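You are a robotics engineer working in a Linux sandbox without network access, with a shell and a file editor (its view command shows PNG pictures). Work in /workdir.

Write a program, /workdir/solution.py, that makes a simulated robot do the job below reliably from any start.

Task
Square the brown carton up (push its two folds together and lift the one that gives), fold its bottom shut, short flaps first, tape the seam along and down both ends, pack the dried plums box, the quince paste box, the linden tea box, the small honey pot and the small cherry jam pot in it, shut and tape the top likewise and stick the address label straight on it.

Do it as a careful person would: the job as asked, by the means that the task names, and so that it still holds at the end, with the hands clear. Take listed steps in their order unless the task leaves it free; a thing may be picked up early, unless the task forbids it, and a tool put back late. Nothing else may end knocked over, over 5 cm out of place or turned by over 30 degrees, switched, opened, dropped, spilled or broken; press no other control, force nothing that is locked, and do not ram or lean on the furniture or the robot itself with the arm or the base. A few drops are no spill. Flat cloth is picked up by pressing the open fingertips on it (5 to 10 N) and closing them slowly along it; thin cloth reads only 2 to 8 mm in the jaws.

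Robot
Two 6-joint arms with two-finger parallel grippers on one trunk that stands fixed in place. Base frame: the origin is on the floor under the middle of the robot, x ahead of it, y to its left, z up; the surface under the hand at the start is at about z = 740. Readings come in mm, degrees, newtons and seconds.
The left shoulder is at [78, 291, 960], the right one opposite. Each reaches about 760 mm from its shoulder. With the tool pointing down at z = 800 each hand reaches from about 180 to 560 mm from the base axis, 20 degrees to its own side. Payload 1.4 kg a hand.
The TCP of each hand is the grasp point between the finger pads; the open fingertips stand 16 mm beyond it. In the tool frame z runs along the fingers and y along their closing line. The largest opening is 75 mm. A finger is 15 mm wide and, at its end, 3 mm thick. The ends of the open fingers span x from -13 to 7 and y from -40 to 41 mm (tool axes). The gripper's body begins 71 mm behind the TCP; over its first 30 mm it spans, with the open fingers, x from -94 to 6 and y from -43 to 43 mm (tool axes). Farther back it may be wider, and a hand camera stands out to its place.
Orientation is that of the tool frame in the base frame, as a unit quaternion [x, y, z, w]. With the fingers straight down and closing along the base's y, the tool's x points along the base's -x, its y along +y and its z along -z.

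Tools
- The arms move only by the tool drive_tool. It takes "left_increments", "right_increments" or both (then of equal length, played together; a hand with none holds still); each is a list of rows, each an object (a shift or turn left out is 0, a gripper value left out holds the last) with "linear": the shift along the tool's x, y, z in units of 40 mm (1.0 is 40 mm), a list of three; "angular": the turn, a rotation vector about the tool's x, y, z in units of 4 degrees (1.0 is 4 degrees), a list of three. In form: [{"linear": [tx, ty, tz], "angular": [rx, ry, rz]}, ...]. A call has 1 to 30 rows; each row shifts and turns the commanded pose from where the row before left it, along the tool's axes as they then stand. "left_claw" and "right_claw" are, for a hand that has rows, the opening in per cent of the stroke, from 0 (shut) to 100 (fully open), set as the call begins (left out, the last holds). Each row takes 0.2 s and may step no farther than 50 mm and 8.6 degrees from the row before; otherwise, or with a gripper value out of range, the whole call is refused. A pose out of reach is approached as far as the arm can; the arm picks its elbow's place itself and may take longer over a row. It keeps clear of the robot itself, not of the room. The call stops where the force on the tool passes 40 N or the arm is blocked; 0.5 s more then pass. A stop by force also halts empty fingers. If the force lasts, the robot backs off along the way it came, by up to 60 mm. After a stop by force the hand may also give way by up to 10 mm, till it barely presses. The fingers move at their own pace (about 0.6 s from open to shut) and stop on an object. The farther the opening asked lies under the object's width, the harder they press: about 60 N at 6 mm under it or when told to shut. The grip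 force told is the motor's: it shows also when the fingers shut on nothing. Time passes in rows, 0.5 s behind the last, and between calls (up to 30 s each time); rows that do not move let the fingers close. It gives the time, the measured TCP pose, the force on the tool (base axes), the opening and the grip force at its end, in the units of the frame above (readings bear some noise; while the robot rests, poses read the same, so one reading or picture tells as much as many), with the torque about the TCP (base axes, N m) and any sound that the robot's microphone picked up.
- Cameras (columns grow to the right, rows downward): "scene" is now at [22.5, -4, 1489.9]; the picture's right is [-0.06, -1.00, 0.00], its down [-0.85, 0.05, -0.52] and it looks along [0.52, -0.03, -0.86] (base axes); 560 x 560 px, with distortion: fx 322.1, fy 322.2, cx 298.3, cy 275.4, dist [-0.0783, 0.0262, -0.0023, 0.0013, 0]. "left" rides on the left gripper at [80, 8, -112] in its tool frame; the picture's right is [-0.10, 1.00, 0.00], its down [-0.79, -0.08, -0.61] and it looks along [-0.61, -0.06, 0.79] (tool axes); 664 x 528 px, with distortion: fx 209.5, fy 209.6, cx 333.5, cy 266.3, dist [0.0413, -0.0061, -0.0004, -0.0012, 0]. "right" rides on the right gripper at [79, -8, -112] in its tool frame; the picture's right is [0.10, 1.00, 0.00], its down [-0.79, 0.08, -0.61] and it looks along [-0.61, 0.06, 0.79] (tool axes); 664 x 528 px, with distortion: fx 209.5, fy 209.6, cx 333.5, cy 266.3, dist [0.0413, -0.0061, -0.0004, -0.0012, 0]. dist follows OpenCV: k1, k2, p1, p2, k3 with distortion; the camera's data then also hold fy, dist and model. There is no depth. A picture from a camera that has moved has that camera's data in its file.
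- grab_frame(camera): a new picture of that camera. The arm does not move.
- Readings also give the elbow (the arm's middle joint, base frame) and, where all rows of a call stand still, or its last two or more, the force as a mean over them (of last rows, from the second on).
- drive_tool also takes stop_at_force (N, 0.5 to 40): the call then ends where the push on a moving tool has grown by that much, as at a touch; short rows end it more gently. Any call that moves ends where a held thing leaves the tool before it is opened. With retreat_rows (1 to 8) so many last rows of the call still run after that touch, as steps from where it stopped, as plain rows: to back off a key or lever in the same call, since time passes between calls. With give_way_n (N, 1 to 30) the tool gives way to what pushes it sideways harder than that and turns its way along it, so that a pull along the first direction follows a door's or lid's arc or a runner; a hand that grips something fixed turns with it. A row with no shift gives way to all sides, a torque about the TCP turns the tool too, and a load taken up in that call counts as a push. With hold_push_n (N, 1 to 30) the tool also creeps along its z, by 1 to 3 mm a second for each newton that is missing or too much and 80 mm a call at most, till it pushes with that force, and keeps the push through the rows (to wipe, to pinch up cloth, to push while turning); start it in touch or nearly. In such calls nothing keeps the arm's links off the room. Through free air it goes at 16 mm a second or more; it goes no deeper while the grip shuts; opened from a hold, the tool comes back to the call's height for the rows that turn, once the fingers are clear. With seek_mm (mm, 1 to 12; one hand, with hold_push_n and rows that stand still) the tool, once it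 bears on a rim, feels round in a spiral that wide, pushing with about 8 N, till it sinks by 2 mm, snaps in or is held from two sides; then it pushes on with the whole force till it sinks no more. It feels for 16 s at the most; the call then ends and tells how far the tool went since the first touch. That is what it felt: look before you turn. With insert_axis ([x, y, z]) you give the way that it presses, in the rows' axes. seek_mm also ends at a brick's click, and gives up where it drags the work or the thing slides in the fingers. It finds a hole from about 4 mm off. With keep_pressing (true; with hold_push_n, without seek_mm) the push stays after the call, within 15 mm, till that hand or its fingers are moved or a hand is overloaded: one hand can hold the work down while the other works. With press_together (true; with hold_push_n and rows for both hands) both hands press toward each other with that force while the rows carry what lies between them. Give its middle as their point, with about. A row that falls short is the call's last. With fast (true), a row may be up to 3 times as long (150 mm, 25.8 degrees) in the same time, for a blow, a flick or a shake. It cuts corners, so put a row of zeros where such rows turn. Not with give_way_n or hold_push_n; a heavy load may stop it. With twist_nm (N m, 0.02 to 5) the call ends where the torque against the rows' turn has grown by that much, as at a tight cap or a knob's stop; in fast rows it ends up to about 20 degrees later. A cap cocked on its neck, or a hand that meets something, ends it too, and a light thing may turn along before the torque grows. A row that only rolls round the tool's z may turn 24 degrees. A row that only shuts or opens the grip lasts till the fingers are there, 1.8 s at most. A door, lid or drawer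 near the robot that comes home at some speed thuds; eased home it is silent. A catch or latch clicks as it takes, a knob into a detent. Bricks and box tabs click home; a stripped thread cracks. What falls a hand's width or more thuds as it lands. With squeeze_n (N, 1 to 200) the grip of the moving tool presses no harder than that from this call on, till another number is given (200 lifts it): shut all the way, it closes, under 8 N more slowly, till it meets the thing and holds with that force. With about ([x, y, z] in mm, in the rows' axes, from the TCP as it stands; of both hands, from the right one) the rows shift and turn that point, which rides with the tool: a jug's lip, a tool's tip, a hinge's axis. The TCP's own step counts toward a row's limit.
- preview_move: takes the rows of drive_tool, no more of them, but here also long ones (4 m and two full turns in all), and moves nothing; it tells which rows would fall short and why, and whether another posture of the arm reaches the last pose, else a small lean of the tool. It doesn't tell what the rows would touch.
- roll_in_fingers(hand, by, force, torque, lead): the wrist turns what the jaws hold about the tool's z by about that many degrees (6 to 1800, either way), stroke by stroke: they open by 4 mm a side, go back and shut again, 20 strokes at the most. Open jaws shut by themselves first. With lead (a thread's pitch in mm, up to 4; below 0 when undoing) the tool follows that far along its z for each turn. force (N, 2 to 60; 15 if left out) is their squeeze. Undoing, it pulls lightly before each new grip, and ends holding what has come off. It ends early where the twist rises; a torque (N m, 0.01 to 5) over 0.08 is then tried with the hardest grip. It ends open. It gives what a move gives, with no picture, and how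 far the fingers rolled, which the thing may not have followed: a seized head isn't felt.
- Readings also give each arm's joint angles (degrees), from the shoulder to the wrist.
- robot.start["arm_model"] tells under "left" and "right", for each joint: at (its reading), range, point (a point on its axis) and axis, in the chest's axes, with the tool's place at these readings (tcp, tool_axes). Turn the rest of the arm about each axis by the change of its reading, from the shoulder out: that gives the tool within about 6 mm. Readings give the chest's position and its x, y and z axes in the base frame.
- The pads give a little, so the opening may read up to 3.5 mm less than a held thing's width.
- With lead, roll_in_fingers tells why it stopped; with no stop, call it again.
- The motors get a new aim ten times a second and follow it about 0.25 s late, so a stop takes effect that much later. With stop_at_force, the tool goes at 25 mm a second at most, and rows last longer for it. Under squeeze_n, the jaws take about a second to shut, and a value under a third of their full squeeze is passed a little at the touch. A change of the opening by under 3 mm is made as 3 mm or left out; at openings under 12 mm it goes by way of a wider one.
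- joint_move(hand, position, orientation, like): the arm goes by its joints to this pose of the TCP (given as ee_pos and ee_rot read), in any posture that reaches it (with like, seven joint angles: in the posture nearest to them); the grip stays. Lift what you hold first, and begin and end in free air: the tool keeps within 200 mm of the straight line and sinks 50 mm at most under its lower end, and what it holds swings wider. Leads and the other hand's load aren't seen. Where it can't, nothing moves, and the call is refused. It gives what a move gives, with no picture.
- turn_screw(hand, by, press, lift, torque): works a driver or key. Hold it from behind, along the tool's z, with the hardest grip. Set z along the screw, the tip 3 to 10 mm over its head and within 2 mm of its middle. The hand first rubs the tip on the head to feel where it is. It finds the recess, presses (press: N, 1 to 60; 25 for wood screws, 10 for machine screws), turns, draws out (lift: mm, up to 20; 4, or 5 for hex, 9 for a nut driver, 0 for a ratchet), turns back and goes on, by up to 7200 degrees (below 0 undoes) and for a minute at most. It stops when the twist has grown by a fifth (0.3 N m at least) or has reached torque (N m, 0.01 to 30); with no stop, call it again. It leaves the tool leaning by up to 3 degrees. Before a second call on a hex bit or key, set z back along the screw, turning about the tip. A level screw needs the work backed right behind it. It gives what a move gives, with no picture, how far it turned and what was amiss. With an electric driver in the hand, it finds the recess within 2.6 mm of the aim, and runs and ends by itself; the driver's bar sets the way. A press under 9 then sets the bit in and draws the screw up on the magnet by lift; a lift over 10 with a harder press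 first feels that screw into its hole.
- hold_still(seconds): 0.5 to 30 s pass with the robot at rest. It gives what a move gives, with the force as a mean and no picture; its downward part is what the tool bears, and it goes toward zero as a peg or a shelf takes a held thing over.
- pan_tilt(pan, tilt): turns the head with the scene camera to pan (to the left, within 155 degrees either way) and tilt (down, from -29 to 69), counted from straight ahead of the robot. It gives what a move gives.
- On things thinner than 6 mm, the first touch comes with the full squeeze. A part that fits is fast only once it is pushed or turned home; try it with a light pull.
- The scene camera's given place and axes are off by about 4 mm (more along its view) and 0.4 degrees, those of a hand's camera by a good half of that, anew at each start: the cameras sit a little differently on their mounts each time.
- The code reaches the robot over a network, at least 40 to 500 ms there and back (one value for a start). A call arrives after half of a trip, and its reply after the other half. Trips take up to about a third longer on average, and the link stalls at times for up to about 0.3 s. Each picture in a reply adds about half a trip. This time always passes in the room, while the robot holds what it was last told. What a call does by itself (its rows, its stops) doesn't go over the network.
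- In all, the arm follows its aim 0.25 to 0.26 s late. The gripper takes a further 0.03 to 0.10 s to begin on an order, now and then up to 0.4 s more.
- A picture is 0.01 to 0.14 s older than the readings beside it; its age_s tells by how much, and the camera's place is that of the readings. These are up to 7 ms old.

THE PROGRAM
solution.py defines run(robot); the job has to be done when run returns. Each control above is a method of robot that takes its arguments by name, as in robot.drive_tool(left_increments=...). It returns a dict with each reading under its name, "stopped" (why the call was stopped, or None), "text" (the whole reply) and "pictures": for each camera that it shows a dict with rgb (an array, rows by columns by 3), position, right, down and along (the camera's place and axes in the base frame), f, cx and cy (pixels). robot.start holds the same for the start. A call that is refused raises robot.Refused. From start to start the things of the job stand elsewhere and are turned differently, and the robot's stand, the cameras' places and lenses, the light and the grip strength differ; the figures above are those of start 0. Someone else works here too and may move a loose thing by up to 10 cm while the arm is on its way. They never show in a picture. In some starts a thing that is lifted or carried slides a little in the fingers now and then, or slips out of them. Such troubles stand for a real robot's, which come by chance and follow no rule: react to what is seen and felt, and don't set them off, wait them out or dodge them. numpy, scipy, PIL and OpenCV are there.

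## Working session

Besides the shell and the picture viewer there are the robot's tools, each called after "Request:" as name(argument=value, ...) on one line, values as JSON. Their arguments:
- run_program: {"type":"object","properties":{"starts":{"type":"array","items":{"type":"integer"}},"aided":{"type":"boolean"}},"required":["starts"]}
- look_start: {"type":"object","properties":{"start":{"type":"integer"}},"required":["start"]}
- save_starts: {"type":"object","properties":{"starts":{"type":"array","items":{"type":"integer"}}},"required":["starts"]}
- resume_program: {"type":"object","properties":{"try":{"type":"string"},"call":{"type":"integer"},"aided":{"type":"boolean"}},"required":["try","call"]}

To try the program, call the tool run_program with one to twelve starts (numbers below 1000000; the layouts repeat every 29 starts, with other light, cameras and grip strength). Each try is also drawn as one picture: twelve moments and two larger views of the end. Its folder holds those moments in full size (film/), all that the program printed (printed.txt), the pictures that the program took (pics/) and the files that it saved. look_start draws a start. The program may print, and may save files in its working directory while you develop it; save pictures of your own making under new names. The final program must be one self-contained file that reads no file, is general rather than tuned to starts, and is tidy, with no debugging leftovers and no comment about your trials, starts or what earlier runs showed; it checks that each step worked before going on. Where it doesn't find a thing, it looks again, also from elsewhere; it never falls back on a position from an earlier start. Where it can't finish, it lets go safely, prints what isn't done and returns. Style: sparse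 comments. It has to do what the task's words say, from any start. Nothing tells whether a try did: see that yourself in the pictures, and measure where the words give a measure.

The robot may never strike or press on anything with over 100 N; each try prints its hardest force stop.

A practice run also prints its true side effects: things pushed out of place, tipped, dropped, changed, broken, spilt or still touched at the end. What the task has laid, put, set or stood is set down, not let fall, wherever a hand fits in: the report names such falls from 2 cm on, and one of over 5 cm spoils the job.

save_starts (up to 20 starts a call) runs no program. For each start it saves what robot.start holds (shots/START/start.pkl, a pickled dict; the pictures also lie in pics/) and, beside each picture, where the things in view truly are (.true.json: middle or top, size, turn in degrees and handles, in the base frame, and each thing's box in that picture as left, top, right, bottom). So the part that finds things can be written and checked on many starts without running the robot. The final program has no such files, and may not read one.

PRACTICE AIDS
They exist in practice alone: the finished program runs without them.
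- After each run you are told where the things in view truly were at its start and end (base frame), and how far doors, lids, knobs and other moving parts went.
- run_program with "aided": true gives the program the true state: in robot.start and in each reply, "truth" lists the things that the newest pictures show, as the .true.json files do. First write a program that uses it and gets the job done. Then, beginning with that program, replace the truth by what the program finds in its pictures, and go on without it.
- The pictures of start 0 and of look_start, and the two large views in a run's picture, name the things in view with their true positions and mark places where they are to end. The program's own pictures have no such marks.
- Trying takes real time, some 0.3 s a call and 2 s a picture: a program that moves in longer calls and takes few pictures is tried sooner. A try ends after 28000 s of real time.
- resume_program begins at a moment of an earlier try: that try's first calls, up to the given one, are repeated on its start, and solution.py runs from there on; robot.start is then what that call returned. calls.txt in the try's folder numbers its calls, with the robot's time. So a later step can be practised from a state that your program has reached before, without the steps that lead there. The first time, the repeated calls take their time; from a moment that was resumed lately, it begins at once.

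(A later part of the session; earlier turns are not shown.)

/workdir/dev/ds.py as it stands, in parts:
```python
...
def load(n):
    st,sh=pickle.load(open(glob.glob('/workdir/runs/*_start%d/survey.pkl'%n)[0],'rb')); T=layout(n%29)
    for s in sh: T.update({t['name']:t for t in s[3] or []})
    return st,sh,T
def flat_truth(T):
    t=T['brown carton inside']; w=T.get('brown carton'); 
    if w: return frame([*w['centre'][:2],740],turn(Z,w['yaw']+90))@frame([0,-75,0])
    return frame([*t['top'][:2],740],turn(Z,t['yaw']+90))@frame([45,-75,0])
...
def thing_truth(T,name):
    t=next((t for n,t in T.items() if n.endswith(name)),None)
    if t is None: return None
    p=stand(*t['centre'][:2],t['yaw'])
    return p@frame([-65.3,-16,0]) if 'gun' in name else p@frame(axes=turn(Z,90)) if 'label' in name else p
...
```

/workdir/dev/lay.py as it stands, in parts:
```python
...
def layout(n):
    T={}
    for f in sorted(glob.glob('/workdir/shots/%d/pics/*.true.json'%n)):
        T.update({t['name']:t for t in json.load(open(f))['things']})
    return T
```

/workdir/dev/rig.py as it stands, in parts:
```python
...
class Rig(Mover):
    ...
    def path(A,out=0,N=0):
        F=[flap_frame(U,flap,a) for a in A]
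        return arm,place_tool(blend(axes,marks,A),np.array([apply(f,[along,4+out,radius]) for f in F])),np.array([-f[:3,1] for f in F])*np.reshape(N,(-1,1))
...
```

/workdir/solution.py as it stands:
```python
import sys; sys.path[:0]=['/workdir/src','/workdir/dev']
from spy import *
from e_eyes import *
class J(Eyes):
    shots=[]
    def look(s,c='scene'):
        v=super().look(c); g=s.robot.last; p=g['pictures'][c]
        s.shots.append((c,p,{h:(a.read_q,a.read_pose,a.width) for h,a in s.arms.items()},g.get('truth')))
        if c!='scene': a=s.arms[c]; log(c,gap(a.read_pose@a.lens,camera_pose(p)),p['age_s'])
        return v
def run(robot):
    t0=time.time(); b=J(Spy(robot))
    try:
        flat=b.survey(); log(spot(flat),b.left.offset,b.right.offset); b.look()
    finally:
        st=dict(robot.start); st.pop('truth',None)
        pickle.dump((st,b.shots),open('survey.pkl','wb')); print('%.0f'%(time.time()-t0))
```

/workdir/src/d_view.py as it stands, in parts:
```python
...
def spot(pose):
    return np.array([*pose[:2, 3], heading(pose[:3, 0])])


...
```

```bash
cd /workdir && cat dev/steps.py; for r in 026 034 035 073 074 071; do echo "=== $r"; cat runs/${r}_start12/solution.py; done; cat /tmp/t11.py
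```

```text
from rig0 import *
def tip(T,t=(0,0,15)): return T@frame(-np.array(t,float))
def kframe(b):
    t={x['name']:x for x in b.robot.start['truth']}['brown carton']
    return frame([*t['centre'][:2],740],turn(Z,t['yaw']+90))
def box(b,cams=('scene',)):
    """true carton frame: origin mid box, x to right wall, y to front wall, z to top"""
    T={}
    if getattr(b,'dry',0) and 'B' in b.mem: b.a=b.mem['a']; return b.mem['B']
    if getattr(b,'dry',0) and 'K' in b.mem: b.a=60; return b.mem['K']@frame([0,0,75],np.c_[-Y,-Z,X])
    for c in cams: b.look(c); T.update(b.truth)
    a=next(t['now'] for n,t in T.items() if n.endswith(('left wall','right wall'))) if any(n.endswith(('left wall','right wall')) for n in T) else 90
    c,s=np.cos(np.radians(a)),np.sin(np.radians(a)); k=146.5+3.5*c
    mid={'front':np.array([0,73.25]),'back':np.array([k*c,73.25-k*s]),'left':np.array([-108.25+k*c/2,73.25-k*s/2]),'right':np.array([108.25+k*c/2,73.25-k*s/2])}
    P_,Q=[],[]
    for n,t in T.items():
        w=n.split()
        if n=='brown carton': P_.append([0,73.25,0]); Q.append(t['centre'])
        elif n=='brown carton inside': P_.append([0,-3,-45]); Q.append(t['top'])
        elif n.endswith('wall'): P_.append([*mid[w[2]],0]); Q.append(t['centre'])
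        elif n.endswith('flap'): P_.append([*mid[w[2]],(51 if w[2] in('front','back') else 47)*(1 if w[3]=='top' else -1)]); Q.append(t['pivot'])
    P_,Q=np.array(P_),np.array(Q); R,res=Rotation.align_vectors(Q-Q.mean(0),P_-P_.mean(0)); R=R.as_matrix()
    B=frame(Q.mean(0)-R@P_.mean(0),R)
    log(b.n,'  BOX a=%.1f'%a,B[:3,3],'x',(B[:3,0]*100).round(),'z',(B[:3,2]*100).round(),'res %.1f'%(res/len(Q)**.5),' '.join('%s_%s=%.0f'%(n.split()[2][:2],n.split()[3][0],t['now']) for n,t in sorted(T.items()) if 'flap' in n and abs(t['now'])>1.5))
    b.a=b.mem['a']=a; b.mem['B']=B; return B
def kfrom(B): return frame([*apply(B,[0,73.25,0])[:2],740],turn(Z,heading(B[:3,0])+90))
def drag(b,h,K,K2,N=6):
    at=lambda K,z=0:tip(K@frame([0,-50,10+z],turn(Y,-20)@DOWN))
    b.jgo(h,at(K,100)); b.go(h,at(K,8),at(K),mm=12)
    k=h[0].upper(); P_=lambda p,F:b.push(**{k:p,'F'+k:F})
    P_([at(K)]*3,np.outer([.4,.7,1],-Z*N))
    d=unit(K2[:3,3]-K[:3,3]); P_(line(at(K),at(K2),6),-Z*N+d*N*.4); P_([at(K2)]*2,-Z*N*.5); P_(line(at(K2),at(K2,100),15),0)
def sqL(K,a,out=0,z=0): return K@tip(frame([0,113+out,z-2+np.interp(a,[60,115],[0,2])],turn(X,-np.interp(a,[0,60,120],[30,30,58]))@DOWN))
def sqR(K,a,out=0,z=0):
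    t=np.radians(a); R=turn(X,np.interp(a,[8,30,90],[6,6,-18]))@turn(Y,-np.interp(a,[10,70],[0,20]))@DOWN
    return K@tip(frame([0,-110-150*np.cos(t)-out,150*np.sin(t)+6+z],R),(0,6,15-np.interp(a,[2,60],[12,10])))
def sqF(K,a):
    t=np.radians(a); d=np.array([0,220+150*np.cos(t),-150*np.sin(t)]); F=np.interp(a,[8,17,30,45,60,90],[22,15,8.5,5.5,4.2,3.2])
    return K[:3,:3]@(unit(d)*F-Z*np.interp(a,[20,60,90],[0,1.2,6]))
def sqgo(b,K,A,D=-Z*4):
    F=np.array([sqF(K,a) for a in A])
    b.push([sqL(K,a) for a in A],[sqR(K,a) for a in A],D-F*[1,1,0],F)
def square(b,K):
    up=frame([0,0,90]); D=-Z*4; t=np.linspace(0,1,6)[1:]; y=K[:3,1]
    b.grip('left',0); b.grip('right',0)
    b.jgo('left',up@sqL(K,2,6)); b.jgo('right',up@sqR(K,2,12))
    b.go('left',sqL(K,2,6,15),sqL(K,2,6,2)); b.go('right',sqR(K,2,12,15),sqR(K,2,12,2))
    b.push(L=[sqL(K,2,6)]*3,FL=np.outer([.4,.7,1],D))
    b.push([sqL(K,2,6-6*s) for s in t],[sqR(K,2,12-12*s) for s in t],D,0)
    F=np.outer(np.linspace(0,22,11)[1:],y)
    b.push([sqL(K,2)]*10,[sqR(K,2)]*10,D-F,F)
    sqgo(b,K,np.arange(3,10.1,1)); box(b)
    sqgo(b,K,np.arange(11,30.1,1.5)); box(b)
    sqgo(b,K,np.arange(32,60.1,2)); box(b)
ROLLER=np.array([206,-33,0.])
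def gframe(b):
    t={x['name']:x for x in b.robot.start['truth']}['red tape gun']
    return frame(t['centre'],turn(Z,t['yaw']))@frame([-66.7,-17.7,0])
GRIP=frame([12,0,-3],turn(Y,-35)@DOWN)
def pickgun(b,G,GRIP=GRIP):
    T=G@GRIP; a=b.right
    b.jgo('right',frame([0,0,110])@T); b.go('right',T@frame([0,0,-50]),T,mm=12,rest=4); b.grip('right',0)
    a.weight=4.2; a.middle=apply(inverse(GRIP),[100,10,0])
    b.go('right',frame([0,0,20])@T,mm=4); b.go('right',frame([0,0,200])@T,rest=5)
def gunpose(p,th,out=-90,GRIP=GRIP):
    z=level(out); return frame(p,np.c_[-Z,np.cross(z,-Z),z]@turn(Z,-th))@frame(-ROLLER)@GRIP
BACK=frame([25,0,-3],turn(Y,-20)@DOWN@turn(Z,180))
def park(b,G2,GRIP=GRIP):
    a=b.right; T=G2@GRIP
    b.go('right',frame([0,0,100])@T,mm=12); b.go('right',frame([0,0,10])@T,frame([0,0,-3])@T,mm=6); a.weight=0; b.push(R=[T]*3)
    b.grip('right',100); b.go('right',frame([0,0,170])@T); b.mem['G']=G2
def vR(K,a,w=36,back=0):
    t=np.radians(a); lean=np.interp(a,[50,100,175],[40,35,4]); l=np.radians(lean)
    d2=w*np.sin(l)/np.sin(t); d1=w*np.cos(l)+d2*np.cos(t)      # along right wall, along top
    c=np.array([0,-108-148*np.cos(t),148*np.sin(t)+4]); inner=c+[0,d1,0]
    return K@frame(inner,turn(X,lean)@turn(Y,-15)@DOWN)@frame([0,-w/2,-15-back])
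def oR(K,a,d=128,out=0):
    t=np.radians(a); u=np.array([0,-np.cos(t),np.sin(t)]); n=np.array([0,-np.sin(t),-np.cos(t)])
    R=turn(X,np.interp(a,[90,110,150,175],[18,35,25,10]))@turn(Y,-20)@DOWN
    return K@tip(frame(np.array([0,-110,2])+u*d+n*(2+out),R)), K[:3,:3]@u, K[:3,:3]@n
def mframe(B):
    y=B[:3,0]*np.sign(B[1,0]); return frame(B[:3,3],turn(Z,heading(y)-90))
def palm(M,h,g,out=0,beta=50):
    s=SIGN[h]; d=turn(Y,-g)@-Z; z=np.cos(np.radians(beta))*d-s*np.sin(np.radians(beta))*Y
    x=-s*np.cos(np.radians(beta))*Y-np.sin(np.radians(beta))*d
    return M@tip(frame([0,s*(110+out),0],np.c_[x,np.cross(z,x),z]),(6,0,15))
def flip(b,M,M2,g0=60,g1=-30,N=6,top=905):
    for h in SIDES:
        b.free(h); b.grip(h,85); b.jgo(h,frame([0,0,70])@palm(M,h,g0,50)); b.go(h,palm(M,h,g0,50),palm(M,h,g0,10))
    def mv(Ms,gs,outs,Ns,**k):
        n=max(np.size(gs),np.size(outs),np.size(Ns),len(Ms)); Ms=Ms*(n//len(Ms)); gs,outs,Ns=[np.broadcast_to(v,n) for v in(gs,outs,Ns)]
        F=np.array([m[:3,1]*f for m,f in zip(Ms,Ns)])
        b.push(*[[palm(m,h,g,o) for m,g,o in zip(Ms,gs,outs)] for h in SIDES],-F,F,**k)
    mv([M],g0,np.linspace(10,0,5),0); mv([M],g0,0,np.linspace(0,N,6)); box(b)
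    U=frame([0,0,top-M[2,3]])@M; U2=frame([0,0,top-M2[2,3]])@M2
    mv(line(M,U,10),g0,0,N); box(b)
    mv([nudge(U,gap(U,U2)*t) for t in np.linspace(0,1,24)],np.linspace(g0,g1,24),0,N); box(b)
    mv(line(U2,M2,6),g1,0,N); box(b); mv([M2],g1,0,np.linspace(N,0,4)); mv([M2],g1,np.linspace(0,60,8),0)
=== 026
import sys; sys.path.insert(0,'/workdir/dev')
from steps import *
def oR(K,a,d=128,out=0):
    t=np.radians(a); u=np.array([0,-np.cos(t),np.sin(t)]); n=np.array([0,-np.sin(t),-np.cos(t)])
    R=turn(X,np.interp(a,[90,110,150,175],[18,35,25,10]))@turn(Y,-20)@DOWN
    return K@tip(frame(np.array([0,-110,2])+u*d+n*(2+out),R)), K[:3,:3]@u, K[:3,:3]@n
def run(robot):
    b=Rig(robot); b.quiet=True; K=b.mem['K']
    sqgo(b,K,np.arange(62,90.1,2)); box(b); b.rep('right')
    log(b.right.pose[:3,3],sqR(K,90)[:3,3],oR(K,90)[0][:3,3])
    def F(a,f): T,u,n=oR(K,a); return -n*np.interp(a,[90,175],[3.3,5.5])-u*f
    R=line(sqR(K,90),oR(K,90)[0],5,4); b.push([sqL(K,90)]*len(R),R,-Z*4-F(90,0),F(90,0)); box(b)
    A=np.arange(92,128.1,2); FF=np.array([F(a,np.interp(a,[92,128],[0,2.5])) for a in A])
    b.push([sqL(K,a) for a in A],[oR(K,a)[0] for a in A],-Z*4-FF*[1,1,0]*.7,FF); box(b); b.rep('right')
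    b.push(L=line(b.left.goal,frame([0,60,50])@b.left.goal,10),FL=0); b.go('left',P(350,260,960,-10,20)); box(b)
    for a0,a1 in((130,150),(152,174)):
        A=np.arange(a0,a1+.1,2); b.push(R=[oR(K,a)[0] for a in A],FR=[F(a,np.interp(a,[128,175],[2.5,0])) for a in A]); box(b); b.rep('right')
    for a0,a1 in((174,130),(130,100),(100,70)):
        b.push(R=[oR(K,x,out=3)[0] for x in np.arange(a0,a1-.1,-2)],FR=0); box(b)
    b.push(R=line(b.right.goal,frame([0,-60,20])@b.right.goal,10)); box(b)
    b.take(robot.hold_still(seconds=20)); box(b)
=== 034
import sys; sys.path.insert(0,'/workdir/dev')
from rig import *
def pinch(M,bend,yaw=20,back=0,y=-20,d=26):
    H=M@frame([-50.5,y,76],turn(Y,bend))
    return H@frame([-d,0,0],pointing(level(yaw),-Z))@frame([0,0,-back])
def run(robot):
    b=Rig(robot); L,R=b.left,b.right
    M=mframe(b.box()); T=pinch(M,22); T[:3,3]=pinch(M,0)[:3,3]+[0,0,10]
    b.travel(L,P(330,330,1000,10,20))
    b.grip(R,74); b.travel(R,T@frame([0,0,-75])); b.slide(R,T); b.settle(R)
    b.box()
    b.push((R,line(T,pinch(M,22),4)),right_claw=0); b.rep(R); b.box()
    M2=frame([385,-100,866],turn(Z,10)@turn(Y,90))
    ts=np.linspace(0,1,17)[1:]
    def at(t):
        m=nudge(M,gap(M,M2)*t); th=np.radians(90*t); m[2,3]=740+126*np.sin(th)+77*np.cos(th)+12*np.sin(np.pi*t)+45*t; return m
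    b.push((R,[pinch(at(t),22-36*t) for t in ts]),rest=0)
    for i in range(7):
        B=b.box(); b.wait(.5); log('   tcp in box',apply(inverse(B),R.pose[:3,3]),(inverse(B)@R.pose)[:3,2]*100,R.width,b.reply['right_finger_force'])
    b.look('right')
=== 035
import sys; sys.path.insert(0,'/workdir/dev')
from rig import *
def run(robot):
    b=Rig(robot); L,R=b.left,b.right
    B=b.box(); H=inverse(B)@R.goal
    B1=frame([-92,10,0])@swing(B[:3,3],Z,12)@B
    b.slide(R,frame([0,0,12])@B@H,frame([0,0,12])@B1@H,frame([0,0,-3])@B1@H,mm=8); B=b.box(guess=B1); H=inverse(B)@R.goal
    edge=apply(B,[0,76.5,126]); hinge=np.array([0,-76.5,-50.5]); rest=np.degrees(np.arccos(-B[2,2])); log(rest)
    ax=-B[:3,0]
    b.push((R,[swing(edge,ax,rest*t)@B@swing(hinge,X,(rest-4)*t)@H for t in np.linspace(0,1,12)[1:]])); b.rep(R); b.box(guess=swing(edge,ax,rest)@B)
    b.grip(R,30); b.box()
    b.slide(R,R.goal@frame([0,0,-65])); b.box(); b.travel(R,P(330,-350,1020,10,30)); b.box(); b.wait(.5)
=== 073
import sys; sys.path.insert(0,'/workdir/dev')
from rig import *
def run(robot):
    b=Rig(robot); L,R=b.left,b.right
    U=uframe(b.box()); t=b.truth.get('address label',dict(centre=[556,243,815],yaw=-90))
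    F=frame(t['centre'],turn(Z,t['yaw']+90))@frame([-57,0,0])
    b.blocks.pop('label feeder',None); b.blocks['feeder']=[block(F@frame([83,0,-38]),[120,120,74])]
    H=frame([14,0,0],turn(Y,25)@pointing(X,Z))@frame([1,0,-15]); T=F@H
    b.grip(L,24); b.travel(L,frame([-35,0,0])@T,margin=10); b.settle(L); b.slide(L,T,mm=5); b.settle(L); b.rep(L)
    b.travel(R,viewpose(b,R,np.array([540,20,900.]),[510,243,835]))
    def see():
        for c in('right','left'):
            b.look(c)
            if 'address label' in b.truth: t=b.truth['address label']; log(c,{k:v for k,v in t.items() if k not in('box','name','size')})
        b.rep(L)
    see(); b.grip(L,0); see()
    b.slide(L,frame([-5,0,20])@T,mm=3); see()
    b.slide(L,frame([-10,0,50])@T,mm=4); see()
    b.slide(L,frame([-20,0,110])@T,mm=5); see(); b.wait(.5)
=== 074
import sys; sys.path.insert(0,'/workdir/dev')
from rig import *
def run(robot):
    b=Rig(robot); L,R=b.left,b.right
    home(b,R); U=uframe(b.box()); W=U@frame([0,-33,52.3],turn(Z,180))   # x = along the label, away from the hand
    def see(cams=('left',)):
        for c in cams:
            b.look(c)
            if 'address label' in b.truth: t=b.truth['address label']; log(c,apply(inverse(W),t['centre']),'yaw',wrap(t['yaw']+90-heading(W[:3,0]),180),t['tilt'],t['foot_top_z'])
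        log('   tip',apply(inverse(W),apply(L.pose,[-1,0,15])))
    def at(h,dip=32): return W@frame([57-np.sqrt(96**2-min(h,66)**2),0,h],turn(Y,dip)@pointing(X,Z))@frame([1,0,-15])
    L.load=np.array([[-1+x,-12,70,30.] for x in(-15,15)])
    b.travel(L,at(100),margin=8); b.settle(L); L.load=np.zeros((0,4)); see(('scene','left'))
    b.slide(L,at(66),mm=4); b.settle(L); see()
    b.slide(L,at(55),at(45),at(35),mm=4); see()
    b.slide(L,at(25),at(15),at(6),mm=4); b.settle(L); see(('scene','left')); L.busy=True
    b.grip(R,0); pts=[[s,y,52.3] for s,y in((-10,-33),)]
    T=steady_pose(b,R,U,L.balls(L.aim),pts,lean=40)
    b.travel(R,frame([0,0,30])@T,margin=5); b.settle(R); b.slide(R,T,mm=5); b.push((R,[T]*4,np.outer([2,4,6,8],-Z))); see(('scene','left'))
    b.grip(L,10); see(); b.slide(L,W@frame([-30,0,4])@inverse(W)@at(6),mm=3); see(); b.slide(L,W@frame([-60,0,40])@inverse(W)@at(6)); see(('scene','left'))
    b.push((R,[T]*4,np.outer([6,4,2,0],-Z))); b.slide(R,frame([0,0,30])@T); home(b,R); see(('scene','left')); b.wait(.5)
=== 071
import sys; sys.path.insert(0,'/workdir/dev')
from rig import *
def run(robot):
    b=Rig(robot); L,R=b.left,b.right
    b.mem["packed"]=1; b.world([]); U=uframe(b.box()); G=gunframe(b,b.mem['G'])
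    an={f:86 for f in SHORT_FLAPS}; an.update({(0,1):40,(0,-1):0})
    at=lambda x,y,h:frame([x,y,U[2,3]],turn(Z,h))
    U=pinch_fold(b,(0,-1),U,at(500,-140,148),at(468,-112,139),an)
    b.wait(.5); log('TWO',b.n)
    U=shut(b,U); b.wait(.5); pickgun(b,G,BACK); tape(b,U); putgun(b,G); home(b); b.box(); b.wait(.5)
import sys; sys.path[:0]=['/workdir/dev']
from old import *
np.set_printoptions(precision=1)
dice=np.random.default_rng(0); ims=[]; E=[]
def model(v,z,shut):
    box=stand(*v[:3],z); box[:3,1]+=box[:3,0]*np.radians(v[3])
    if shut: return [block(box@frame([0,0,(52.3+740-z)/2]),[227,156.5,z+52.3-740])]
    return panels(box,dict(zip(FLAPS,v[4:])))+[block(box@frame([0,0,-49]),[226,156,6])]*int(z<800)
for run in map(int,sys.argv[1:]):
  for k,v,T in shots(run):
    try: B,a,U,an=truth_box(T)
    except Exception: continue
    if U is None or None in an.values() or not(abs(U[2,3]-866)<4 or abs(U[2,3]-792)<4): continue
    tv=np.r_[spot(U),0,[an[f] for f in FLAPS]]; z=866 if U[2,3]>830 else 792.3; t=time.time(); shut=min(tv[4:])>85
    g=tv+dice.normal(size=8)*[10,10,4,0,6,6,6,6]+[8,0,0,0,0,0,0,0]; x=g
    for inner,reaches in((False,(12,8,5)),(True,(5,3,2))):
        x,s=fit([v],lambda x:model(x,z,shut),x,[20,20,8,1.5,10,10,10,10],'card',reaches,inner=inner,worth=80)
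    vis=v.at(v.clear,outline(model(x,z,shut),v.pose[:3,3],8)[0],0).mean(); e=x-tv-[8,1.5,0,0,0,0,0,0]
    if shut: e[4:]=0
    E.append([*e,s,vis])
    if s<.8 or abs(e[:3]).max()>2.5 or abs(e[6:]).max()>5: print(run,k,tv.round(),'err',e.round(),'share %.2f vis %.2f'%(s,vis)); ims.append(over(v,model(x,z,shut),'card',crop=300,inner=True))
E=np.array(E); g=E[:,-1]>.75; print(len(E),g.sum(),E[g].mean(0),E[g].std(0),E[g,-2].min())
sheet(ims[::max(1,-(-len(ims)//10))],5)
```

View /workdir/start0/pics/000_scene.png

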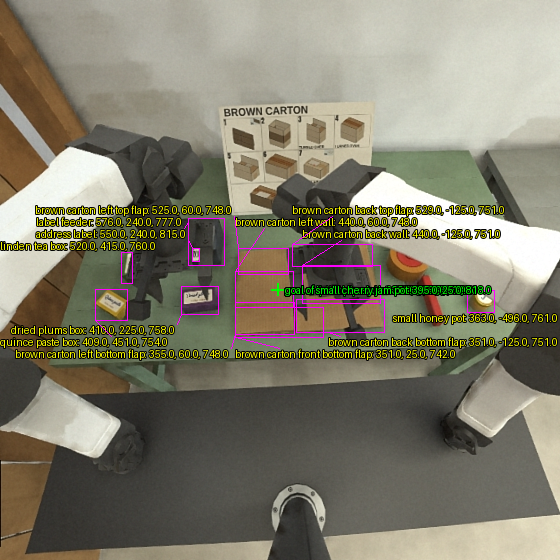

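```bash
cd /workdir && for r in 056 066 068 069 070 072; do echo "=== $r"; cat runs/${r}_start12/solution.py | tail -n +3; done; cat dev/lay.py dev/layouts.py; cat dev/dry.py; ls /tmp/*.pkl /tmp/*.py
```

```text
=== 056
def run(robot):
    b=Rig(robot); L,R=b.left,b.right
    home(b); U=uframe(b.box()); G=gunframe(b,frame([335,-430,769],turn(Z,-100)))
    an={f:86 for f in SHORT_FLAPS}; an.update({f:0 for f in LONG_FLAPS})
    at=lambda x,y,h:frame([x,y,U[2,3]],turn(Z,h))
    U=pinch_fold(b,(0,-1),U,at(465,-110,136),at(465,-110,130),an)
    U=pinch_fold(b,(0,1),U,at(465,-110,130),at(465,-110,139),an)
    U=shut(b,U); pickgun(b,G,BACK); tape(b,U); putgun(b,G); home(b); b.box(); b.wait(.5)
=== 066
def run(robot):
    b=Rig(robot); L,R=b.left,b.right
    turn_over(b,uframe(b.box()),(420,0,0)); home(b); b.box(); b.wait(.5)
=== 068
def run(robot):
    b=Rig(robot); L,R=b.left,b.right
    b.blocks['feeder']=[block(frame([582,243,777]),[120,120,75])]
    U=uframe(turn_over(b,uframe(b.box()),(365,0,32),0,dz=20)); home(b)
    for n in SLOTS: pack(b,U,n); U=uframe(b.mem['B'])
    b.wait(.5); log('PACKED',b.n)
    short_flaps(b,U,(135,115)); b.wait(.5)
=== 069
def run(robot):
    b=Rig(robot); L,R=b.left,b.right
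    for n in SLOTS: b.blocks.pop(n,None)
    U=uframe(b.box())
    an={f:68 for f in SHORT_FLAPS}; an.update({f:0 for f in LONG_FLAPS})
    at=lambda x,y,h:frame([x,y,U[2,3]],turn(Z,h))
    U=carry(b,U,at(440,-100,102),an); b.wait(.5); log('CARRIED',b.n)
    U=pinch_fold(b,(0,1),U,at(440,-100,102),at(465,-110,135),an)
    b.wait(.5)
=== 070
def run(robot):
    b=Rig(robot); L,R=b.left,b.right
    b.mem["packed"]=1; b.world([]); U=uframe(b.box())
    an={f:68 for f in SHORT_FLAPS}; an.update({f:0 for f in LONG_FLAPS})
    at=lambda x,y,h:frame([x,y,U[2,3]],turn(Z,h))
    U=pinch_fold(b,(0,1),U,at(440,-100,102),at(472,-112,142),an,hold=True)
    b.wait(.5); log('ONE',b.n); an.update({f:86 for f in SHORT_FLAPS})
    U=pinch_fold(b,(0,-1),U,at(468,-110,140),at(468,-110,141),an)
    b.wait(.5); log('TWO',b.n)
    U=shut(b,U); b.wait(.5)
=== 072
def run(robot):
    b=Rig(robot); L,R=b.left,b.right
    U=uframe(b.box())
    b.travel(R,viewpose(b,R,apply(U,[-190,120,150]),apply(U,[-113,0,0]))); b.look('right'); home(b,R)
    b.travel(L,viewpose(b,L,apply(U,[250,-70,130]),apply(U,[113,0,0]))); b.look('left')
    b.travel(L,viewpose(b,L,np.array([400,330,900.]),[520,243,800])); b.look('left')
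    b.travel(L,viewpose(b,L,np.array([520,440,880.]),[540,243,800])); b.look('left')
    home(b,L); b.wait(.5)
import json,glob,pickle
def layout(n):
    T={}
    for f in sorted(glob.glob('/workdir/shots/%d/pics/*.true.json'%n)):
        T.update({t['name']:t for t in json.load(open(f))['things']})
    return T
import json,glob,numpy as np,cv2,sys
def things(s):
    T={}
    for f in glob.glob('/workdir/shots/%d/pics/*.true.json'%s):
        d=json.load(open(f))
        for t in d.get('things',d): T[t['name']]=t
    return T
def rect(c,size,yaw):
    a=np.radians(yaw); R=np.array([[np.cos(a),-np.sin(a)],[np.sin(a),np.cos(a)]])
    return np.array(c[:2])+(np.array([[1,1],[1,-1],[-1,-1],[-1,1]])*np.array(size[:2])/2)@R.T,R
if __name__=='__main__':
    k=.25; ims=[]
    for s in range(29):
        im=np.full((150,320,3),255,np.uint8); T=things(s)
        px=lambda p:np.int32(np.c_[160-np.atleast_2d(p)[:,1]*k,150-(np.atleast_2d(p)[:,0]-200)*k]*8)
        cv2.line(im,(0,int(150-55*k)),(320,int(150-55*k)),(200,200,200))
        for n,t in T.items():
            if n=='brown carton inside':
                _,R=rect(t['top'],[1,1],t['yaw']); c=np.array(t['top'][:2])+R@[75,45]
                cv2.fillPoly(im,[px(rect(c,[370,252],t['yaw'])[0])],(120,170,210),cv2.LINE_AA,3)
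                cv2.fillPoly(im,[px(rect(c,[370,100],t['yaw'])[0])],(80,130,180),cv2.LINE_AA,3)
                cv2.circle(im,tuple(px(c+R@[185,0])[0]),24,(0,0,255),-1,cv2.LINE_AA,3)
        for n,t in T.items():
            if 'carton' in n: continue
            if 'gun' in n:
                _,R=rect(t['centre'],[1,1],t['yaw']); o=np.array(t['centre'][:2])-R@[66.7,17.7]
                cv2.circle(im,tuple(px(o+R@[100,26])[0]),int(55*k*8),(0,120,255),-1,cv2.LINE_AA,3)
                cv2.polylines(im,[px(o+np.array([[-87,0],[100,0],[206,-33]])@R.T)],False,(0,0,200),5,cv2.LINE_AA,3)
            elif 'pot' in n: cv2.circle(im,tuple(px(t['centre'][:2])[0]),int(26*k*8),(0,200,220) if 'honey' in n else(0,0,120),-1,cv2.LINE_AA,3)
            else:
                col={'plums':(150,50,120),'quince':(0,200,220),'tea':(60,160,60),'feeder':(60,60,60)}
                c=next((v for kk,v in col.items() if kk in n),None)
                if c: cv2.fillPoly(im,[px(rect(t['centre'],t['size'],t['yaw'])[0])],c,cv2.LINE_AA,3)
                else: cv2.polylines(im,[px(rect(t['centre'],t['size'],t['yaw'])[0])],True,(255,0,0),1,cv2.LINE_AA,3)
        cv2.putText(im,str(s),(3,14),0,.5,(0,0,0)); cv2.rectangle(im,(0,0),(319,149),(0,0,0)); ims.append(im)
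    ims.append(np.full_like(im,255))
    cv2.imwrite('/workdir/dev/m.png',np.vstack([np.hstack(ims[i:i+5]) for i in range(0,30,5)]))
"""dry run of solution.py: python3 dev/dry.py RUN CALL  (or START -)"""
import sys,os,pickle,glob,re,json; sys.path[:0]=['/workdir/src','/workdir/dev','/workdir']
os.makedirs('/tmp/dry',exist_ok=True); os.chdir('/tmp/dry')
from rig import *
run,call=sys.argv[1:3]; n=12 if call!='-' else run
st=pickle.load(open('/workdir/shots/%s/start.pkl'%n,'rb'))
truth=json.load(open('/workdir/shots/%s/pics/000_scene.true.json'%n))['things']; rec=None
if call!='-':
    d=glob.glob('/workdir/runs/%03d_*'%int(run))[0]
    l=[l for l in open(d+'/calls.txt') if re.match(r'\s*%s\b'%call,l)][0]; t=float(re.findall(r'[\d.]+',l)[1])
    recs=pickle.load(open(d+'/state.pkl','rb')); rec=min(recs[::-1],key=lambda r:abs(r[0]-t))
    if abs(rec[0]-t)>.06: print('NO STATE at',l.strip(),'nearest',rec[0])
    if 'blocks' in pickle.loads(rec[2])[1]: truth=[]
    else: truth=[t for t in truth if 'gun' not in t['name']]
st['truth']=truth
class Mock:
    start=st
    class Refused(Exception): pass
    def grab_frame(s,camera): return st
    def hold_still(s,**k): return st
    def drive_tool(s,**k): return dict(st,stopped=None,text='')
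    preview_move=joint_move=drive_tool; pan_tilt=hold_still
Rig.dry=[rec]
import solution
try: solution.run(Mock()); print('dry ok')
except Trouble as e:
    import traceback; fr=traceback.extract_tb(e.__traceback__); print('TROUBLE',e,[(os.path.basename(f.filename),f.lineno) for f in fr[1:]])
    tb=e.__traceback__
    while tb.tb_next: tb=tb.tb_next
    L=tb.tb_frame.f_locals
    for k in('poses','pose'):
        if k in L and 'arm' in L:
            p=np.reshape(L[k],(-1,4,4)); q,r=L['arm'].joints(p); print('row',r.argmin(),'of',len(r),'q',q[r.argmin()],'at',p[r.argmin()][:3,3]); break
/tmp/D.pkl
/tmp/cal0.pkl
/tmp/cal1.pkl
/tmp/cal11.pkl
/tmp/cal12.pkl
/tmp/cal13.pkl
/tmp/cal14.pkl
/tmp/cal15.pkl
/tmp/cal16.pkl
/tmp/cal17.pkl
/tmp/cal2.pkl
/tmp/cal3.pkl
/tmp/cal4.pkl
/tmp/cal5.pkl
/tmp/cal6.pkl
/tmp/cal8.pkl
/tmp/cal9.pkl
/tmp/l1.py
/tmp/s1.py
/tmp/s2.py
/tmp/scan.py
/tmp/t1.py
/tmp/t10.py
/tmp/t11.py
/tmp/t2.py
/tmp/t3.py
/tmp/t4.py
/tmp/t5.py
/tmp/t6.py
/tmp/t7.py
/tmp/t8.py
/tmp/t9.py
```

```bash
cd /workdir && cat > /tmp/l.py <<'E'
import sys; sys.path[:0]=['/workdir/src','/workdir/dev']
from ds import *
for n in range(29):
    T=layout(n)
    f=lambda nm:(lambda p:'   -    ' if p is None else '%4.0f %4.0f'%tuple(spot(p)[:2])+('' if 'pot' in nm else ' %4.0f'%spot(p)[2]))(thing_truth(T,nm))
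    print('%2d'%n,'F %4.0f %4.0f %4.0f'%tuple(spot(flat_truth(T))),'| G',f('tape gun'),'| L',f('address label'),'|',' | '.join(f(x) for x in('plums box','tea box','paste box','honey pot','jam pot')))
E
python3 /tmp/l.py
```

```text
 0 F  440  -50    0 | G    -     | L  550  240    0 |  410  225  -85 |  520  415    4 |  409  451 -122 |  363 -496 |  503 -535
 1 F  483   50  -33 | G  446 -234   -5 | L  611  343    0 |  486  342   99 |  537  465  151 |  699  216 -153 |  392 -477 |  723 -375
 2 F  433   -6    0 | G    -     | L  555  275   17 |  402  268  -91 |  484  496  130 |  707  418  114 |  420 -479 |  565 -423
 3 F  412  -16  -22 | G  378 -337   -1 | L  464  301   25 |  316  279  106 |  401  542   60 |  619  395  -72 |  635 -436 |  338 -526
 4 F  396   21   30 | G    -     | L  428  308    3 |  343  301  -89 |  479  465 -162 |  321  521   31 |  449 -499 |  556 -445
 5 F  495  -28   -2 | G  548 -315   -2 | L  587  280   -5 |  448  500   -7 |  710  478   44 |  471  289   47 |  500 -443 |  714  -96
 6 F  454  -63   -7 | G  460 -387   13 | L  524  295  -12 |  415  216  133 |  691  184  124 |  590  430   40 |  400 -522 |  490 -545
 7 F  343   -7   -7 | G  374 -279    0 | L  504  270   -3 |  375  251   65 |  383  431  -27 |  270  281  139 |  368 -474 |  499 -382
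 8 F  512   42  -27 | G    -     | L  614  339    8 |  476  333  145 |  659  579   60 |  468  520 -143 |  516 -415 |  607 -409
 9 F  435  -33    1 | G  418 -322    4 | L  537  247   14 |  336  253 -143 |  638  394  -62 |  405  446  116 |  524 -448 |  409 -434
10 F  458 -113   18 | G  361 -381   -5 | L  432  249   31 |  318  258  110 |  596   84 -118 |  392  409  172 |  398 -514 |  587 -544
11 F  480    8   95 | G  407 -296   13 | L  526  226    7 |  468  407  172 |  331  278 -173 |  368  446 -112 |  305 -484 |  598 -526
12 F  440  -50    0 | G  391 -359    2 | L  550  240    0 |  327  244   77 |  530  435 -176 |  357  420   -6 |  483 -488 |  563 -473
13 F  390  107   84 | G  291 -244    6 | L  427  347  -27 |  590  415   67 |  307  414  170 |  294  310  -41 |  464 -412 |  349 -470
14 F  470    6    3 | G  426 -266    2 | L  611  290    4 |  504  277   36 |  657  101  -60 |  523  457   22 |  433 -446 |  647 -485
15 F  491   83   13 | G  419 -254    0 | L  614  323   12 |  389  380 -169 |  629  479  -46 |  501  403  -19 |  547 -460 |  535 -361
16 F  514   -1   12 | G    -     | L  673  290  -19 |  553  241    5 |  673  446   89 |  471  438   37 |  508 -472 |  726 -435
17 F  378   -7   15 | G  392 -304   15 | L  539  254   -9 |  602   45  -69 |  486  449   15 |  385  268  144 |  451 -452 |  351 -517
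18 F  443  -14   10 | G  389 -281   -3 | L  492  284   38 |  628   38  -55 |  344  299  -22 |  426  465 -122 |  377 -461 |  670 -117
19 F  437  -59  -13 | G  430 -367    0 | L  573  237   31 |  419  219 -165 |  579  419   75 |  356  320  167 |  421 -495 |  539 -537
20 F  487  -34  -79 | G  390 -309    2 | L  550  290    0 |  330  182  -84 |  468  495   -5 |  322  408  123 |  321 -427 |  548 -443
21 F  442   26   32 | G  402 -233   -6 | L  500  323    1 |  392  307  111 |  386  567   12 |  647  463 -134 |  322 -353 |  447 -396
22 F  438   28   11 | G  365 -261    0 | L  499  321   11 |  616  484   60 |  338  283   22 |  346  516 -166 |  594 -412 |  484 -415
23 F  468  -62    6 | G  373 -346    1 | L  546  217   14 |  345  222  -66 |  681  377  -51 |  352  384  -79 |  398 -563 |  637 -111
24 F  458   40  -16 | G  471 -254    8 | L  661  363  -15 |  403  308   21 |  544  433  -66 |  406  393  169 |  565 -479 |  581 -386
25 F  368  -17   22 | G  358 -299   -2 | L  554  299   -2 |  586   13   73 |  407  266  138 |  332  406  154 |  283 -414 |  428 -501
26 F  443   16  -28 | G  433 -250  -16 | L  584  372   18 |  327  310  -40 |  441  300  151 |  367  570  109 |  633  -50 |  458 -464
27 F  439  -94    3 | G  369 -362    3 | L  526  260  -32 |  367  317   90 |  406  500  -19 |  365  209  147 |  338 -480 |  706 -431
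28 F  441   -1   31 | G  345 -314   -6 | L  537  275    5 |  410  269   41 |  469  417 -125 |  296  293  124 |  368 -485 |  573 -508
```

```bash
cd /workdir && python3 dev/layouts.py && python3 - <<'E'
import json,glob
for n in (0,12):
    for t in json.load(open('/workdir/shots/%d/pics/000_scene.true.json'%n))['things']:
        if 'flap' in t['name'] or 'wall' in t['name']: continue
        print(n,{k:v for k,v in t.items() if k!='box'})
E
cat runs/074_start12/printed.txt | head -30; ls runs/074_start12
```

```text
0 {'name': 'dried plums box', 'centre': [410.0, 225.0, 758.0], 'size': [85.0, 52.0, 36.0], 'yaw': -85.0, 'tilt': 0, 'foot_top_z': [740.0, 776.0]}
0 {'name': 'brown carton inside', 'top': [395.0, 25.0, 818.0], 'size': [208.0, 138.0], 'yaw': -90.0}
0 {'name': 'quince paste box', 'centre': [409.0, 451.0, 754.0], 'size': [75.0, 48.0, 28.0], 'yaw': -122.0, 'tilt': 0, 'foot_top_z': [740.0, 768.0]}
0 {'name': 'linden tea box', 'centre': [520.0, 415.0, 760.0], 'size': [75.0, 50.0, 40.0], 'yaw': 4.0, 'tilt': 0, 'foot_top_z': [740.0, 780.0]}
0 {'name': 'small honey pot', 'centre': [363.0, -496.0, 761.0], 'size': [52.0, 52.0, 43.0], 'yaw': 132.0, 'tilt': 0, 'foot_top_z': [740.0, 783.0]}
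0 {'name': 'small cherry jam pot', 'centre': [503.0, -535.0, 761.0], 'size': [52.0, 52.0, 43.0], 'yaw': -78.0, 'tilt': 0, 'foot_top_z': [740.0, 783.0]}
0 {'name': 'address label', 'centre': [550.0, 240.0, 815.0], 'size': [76.0, 114.0, 0.0], 'yaw': -90.0, 'tilt': 0, 'foot_top_z': [814.0, 816.0]}
0 {'name': 'label feeder', 'centre': [576.0, 240.0, 777.0], 'size': [120.0, 118.0, 75.0], 'yaw': -90.0, 'tilt': 0, 'foot_top_z': [740.0, 815.0]}
12 {'name': 'brown carton', 'centre': [440.0, 25.0, 742.0], 'size': [220.0, 101.0, 4.0], 'yaw': -90.0, 'tilt': 0, 'foot_top_z': [740.0, 743.0]}
12 {'name': 'dried plums box', 'centre': [327.0, 244.0, 758.0], 'size': [85.0, 52.0, 36.0], 'yaw': 77.0, 'tilt': 0, 'foot_top_z': [740.0, 776.0]}
12 {'name': 'brown carton inside', 'top': [395.0, 25.0, 818.0], 'size': [208.0, 138.0], 'yaw': -90.0}
12 {'name': 'quince paste box', 'centre': [357.0, 420.0, 754.0], 'size': [75.0, 48.0, 28.0], 'yaw': -6.0, 'tilt': 0, 'foot_top_z': [740.0, 768.0]}
12 {'name': 'linden tea box', 'centre': [530.0, 435.0, 760.0], 'size': [75.0, 50.0, 40.0], 'yaw': -176.0, 'tilt': 0, 'foot_top_z': [740.0, 780.0]}
12 {'name': 'small honey pot', 'centre': [483.0, -488.0, 761.0], 'size': [52.0, 52.0, 43.0], 'yaw': 83.0, 'tilt': 0, 'foot_top_z': [740.0, 783.0]}
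12 {'name': 'small cherry jam pot', 'centre': [563.0, -473.0, 761.0], 'size': [52.0, 52.0, 43.0], 'yaw': 130.0, 'tilt': 0, 'foot_top_z': [740.0, 783.0]}
12 {'name': 'address label', 'centre': [550.0, 240.0, 815.0], 'size': [76.0, 114.0, 0.0], 'yaw': -90.0, 'tilt': 0, 'foot_top_z': [814.0, 816.0]}
12 {'name': 'red tape gun', 'centre': [456.0, -341.0, 769.0], 'size': [307.0, 125.0, 58.0], 'yaw': 2.0, 'tilt': 0, 'foot_top_z': [740.0, 798.0], 'handles': [[363.0, -362.0, 769.0]]}
12 {'name': 'label feeder', 'centre': [576.0, 240.0, 777.0], 'size': [120.0, 118.0, 75.0], 'yaw': -90.0, 'tilt': 0, 'foot_top_z': [740.0, 815.0]}
calls.txt
film
film.png
log.txt
pics
printed.txt
shot00.pkl
shot01.pkl
shot02.pkl
shot03.pkl
shot04.pkl
shot05.pkl
shot06.pkl
shot07.pkl
shot08.pkl
shot09.pkl
shot10.pkl
shot11.pkl
shot12.pkl
shot13.pkl
shot14.pkl
solution.py
state.pkl
```

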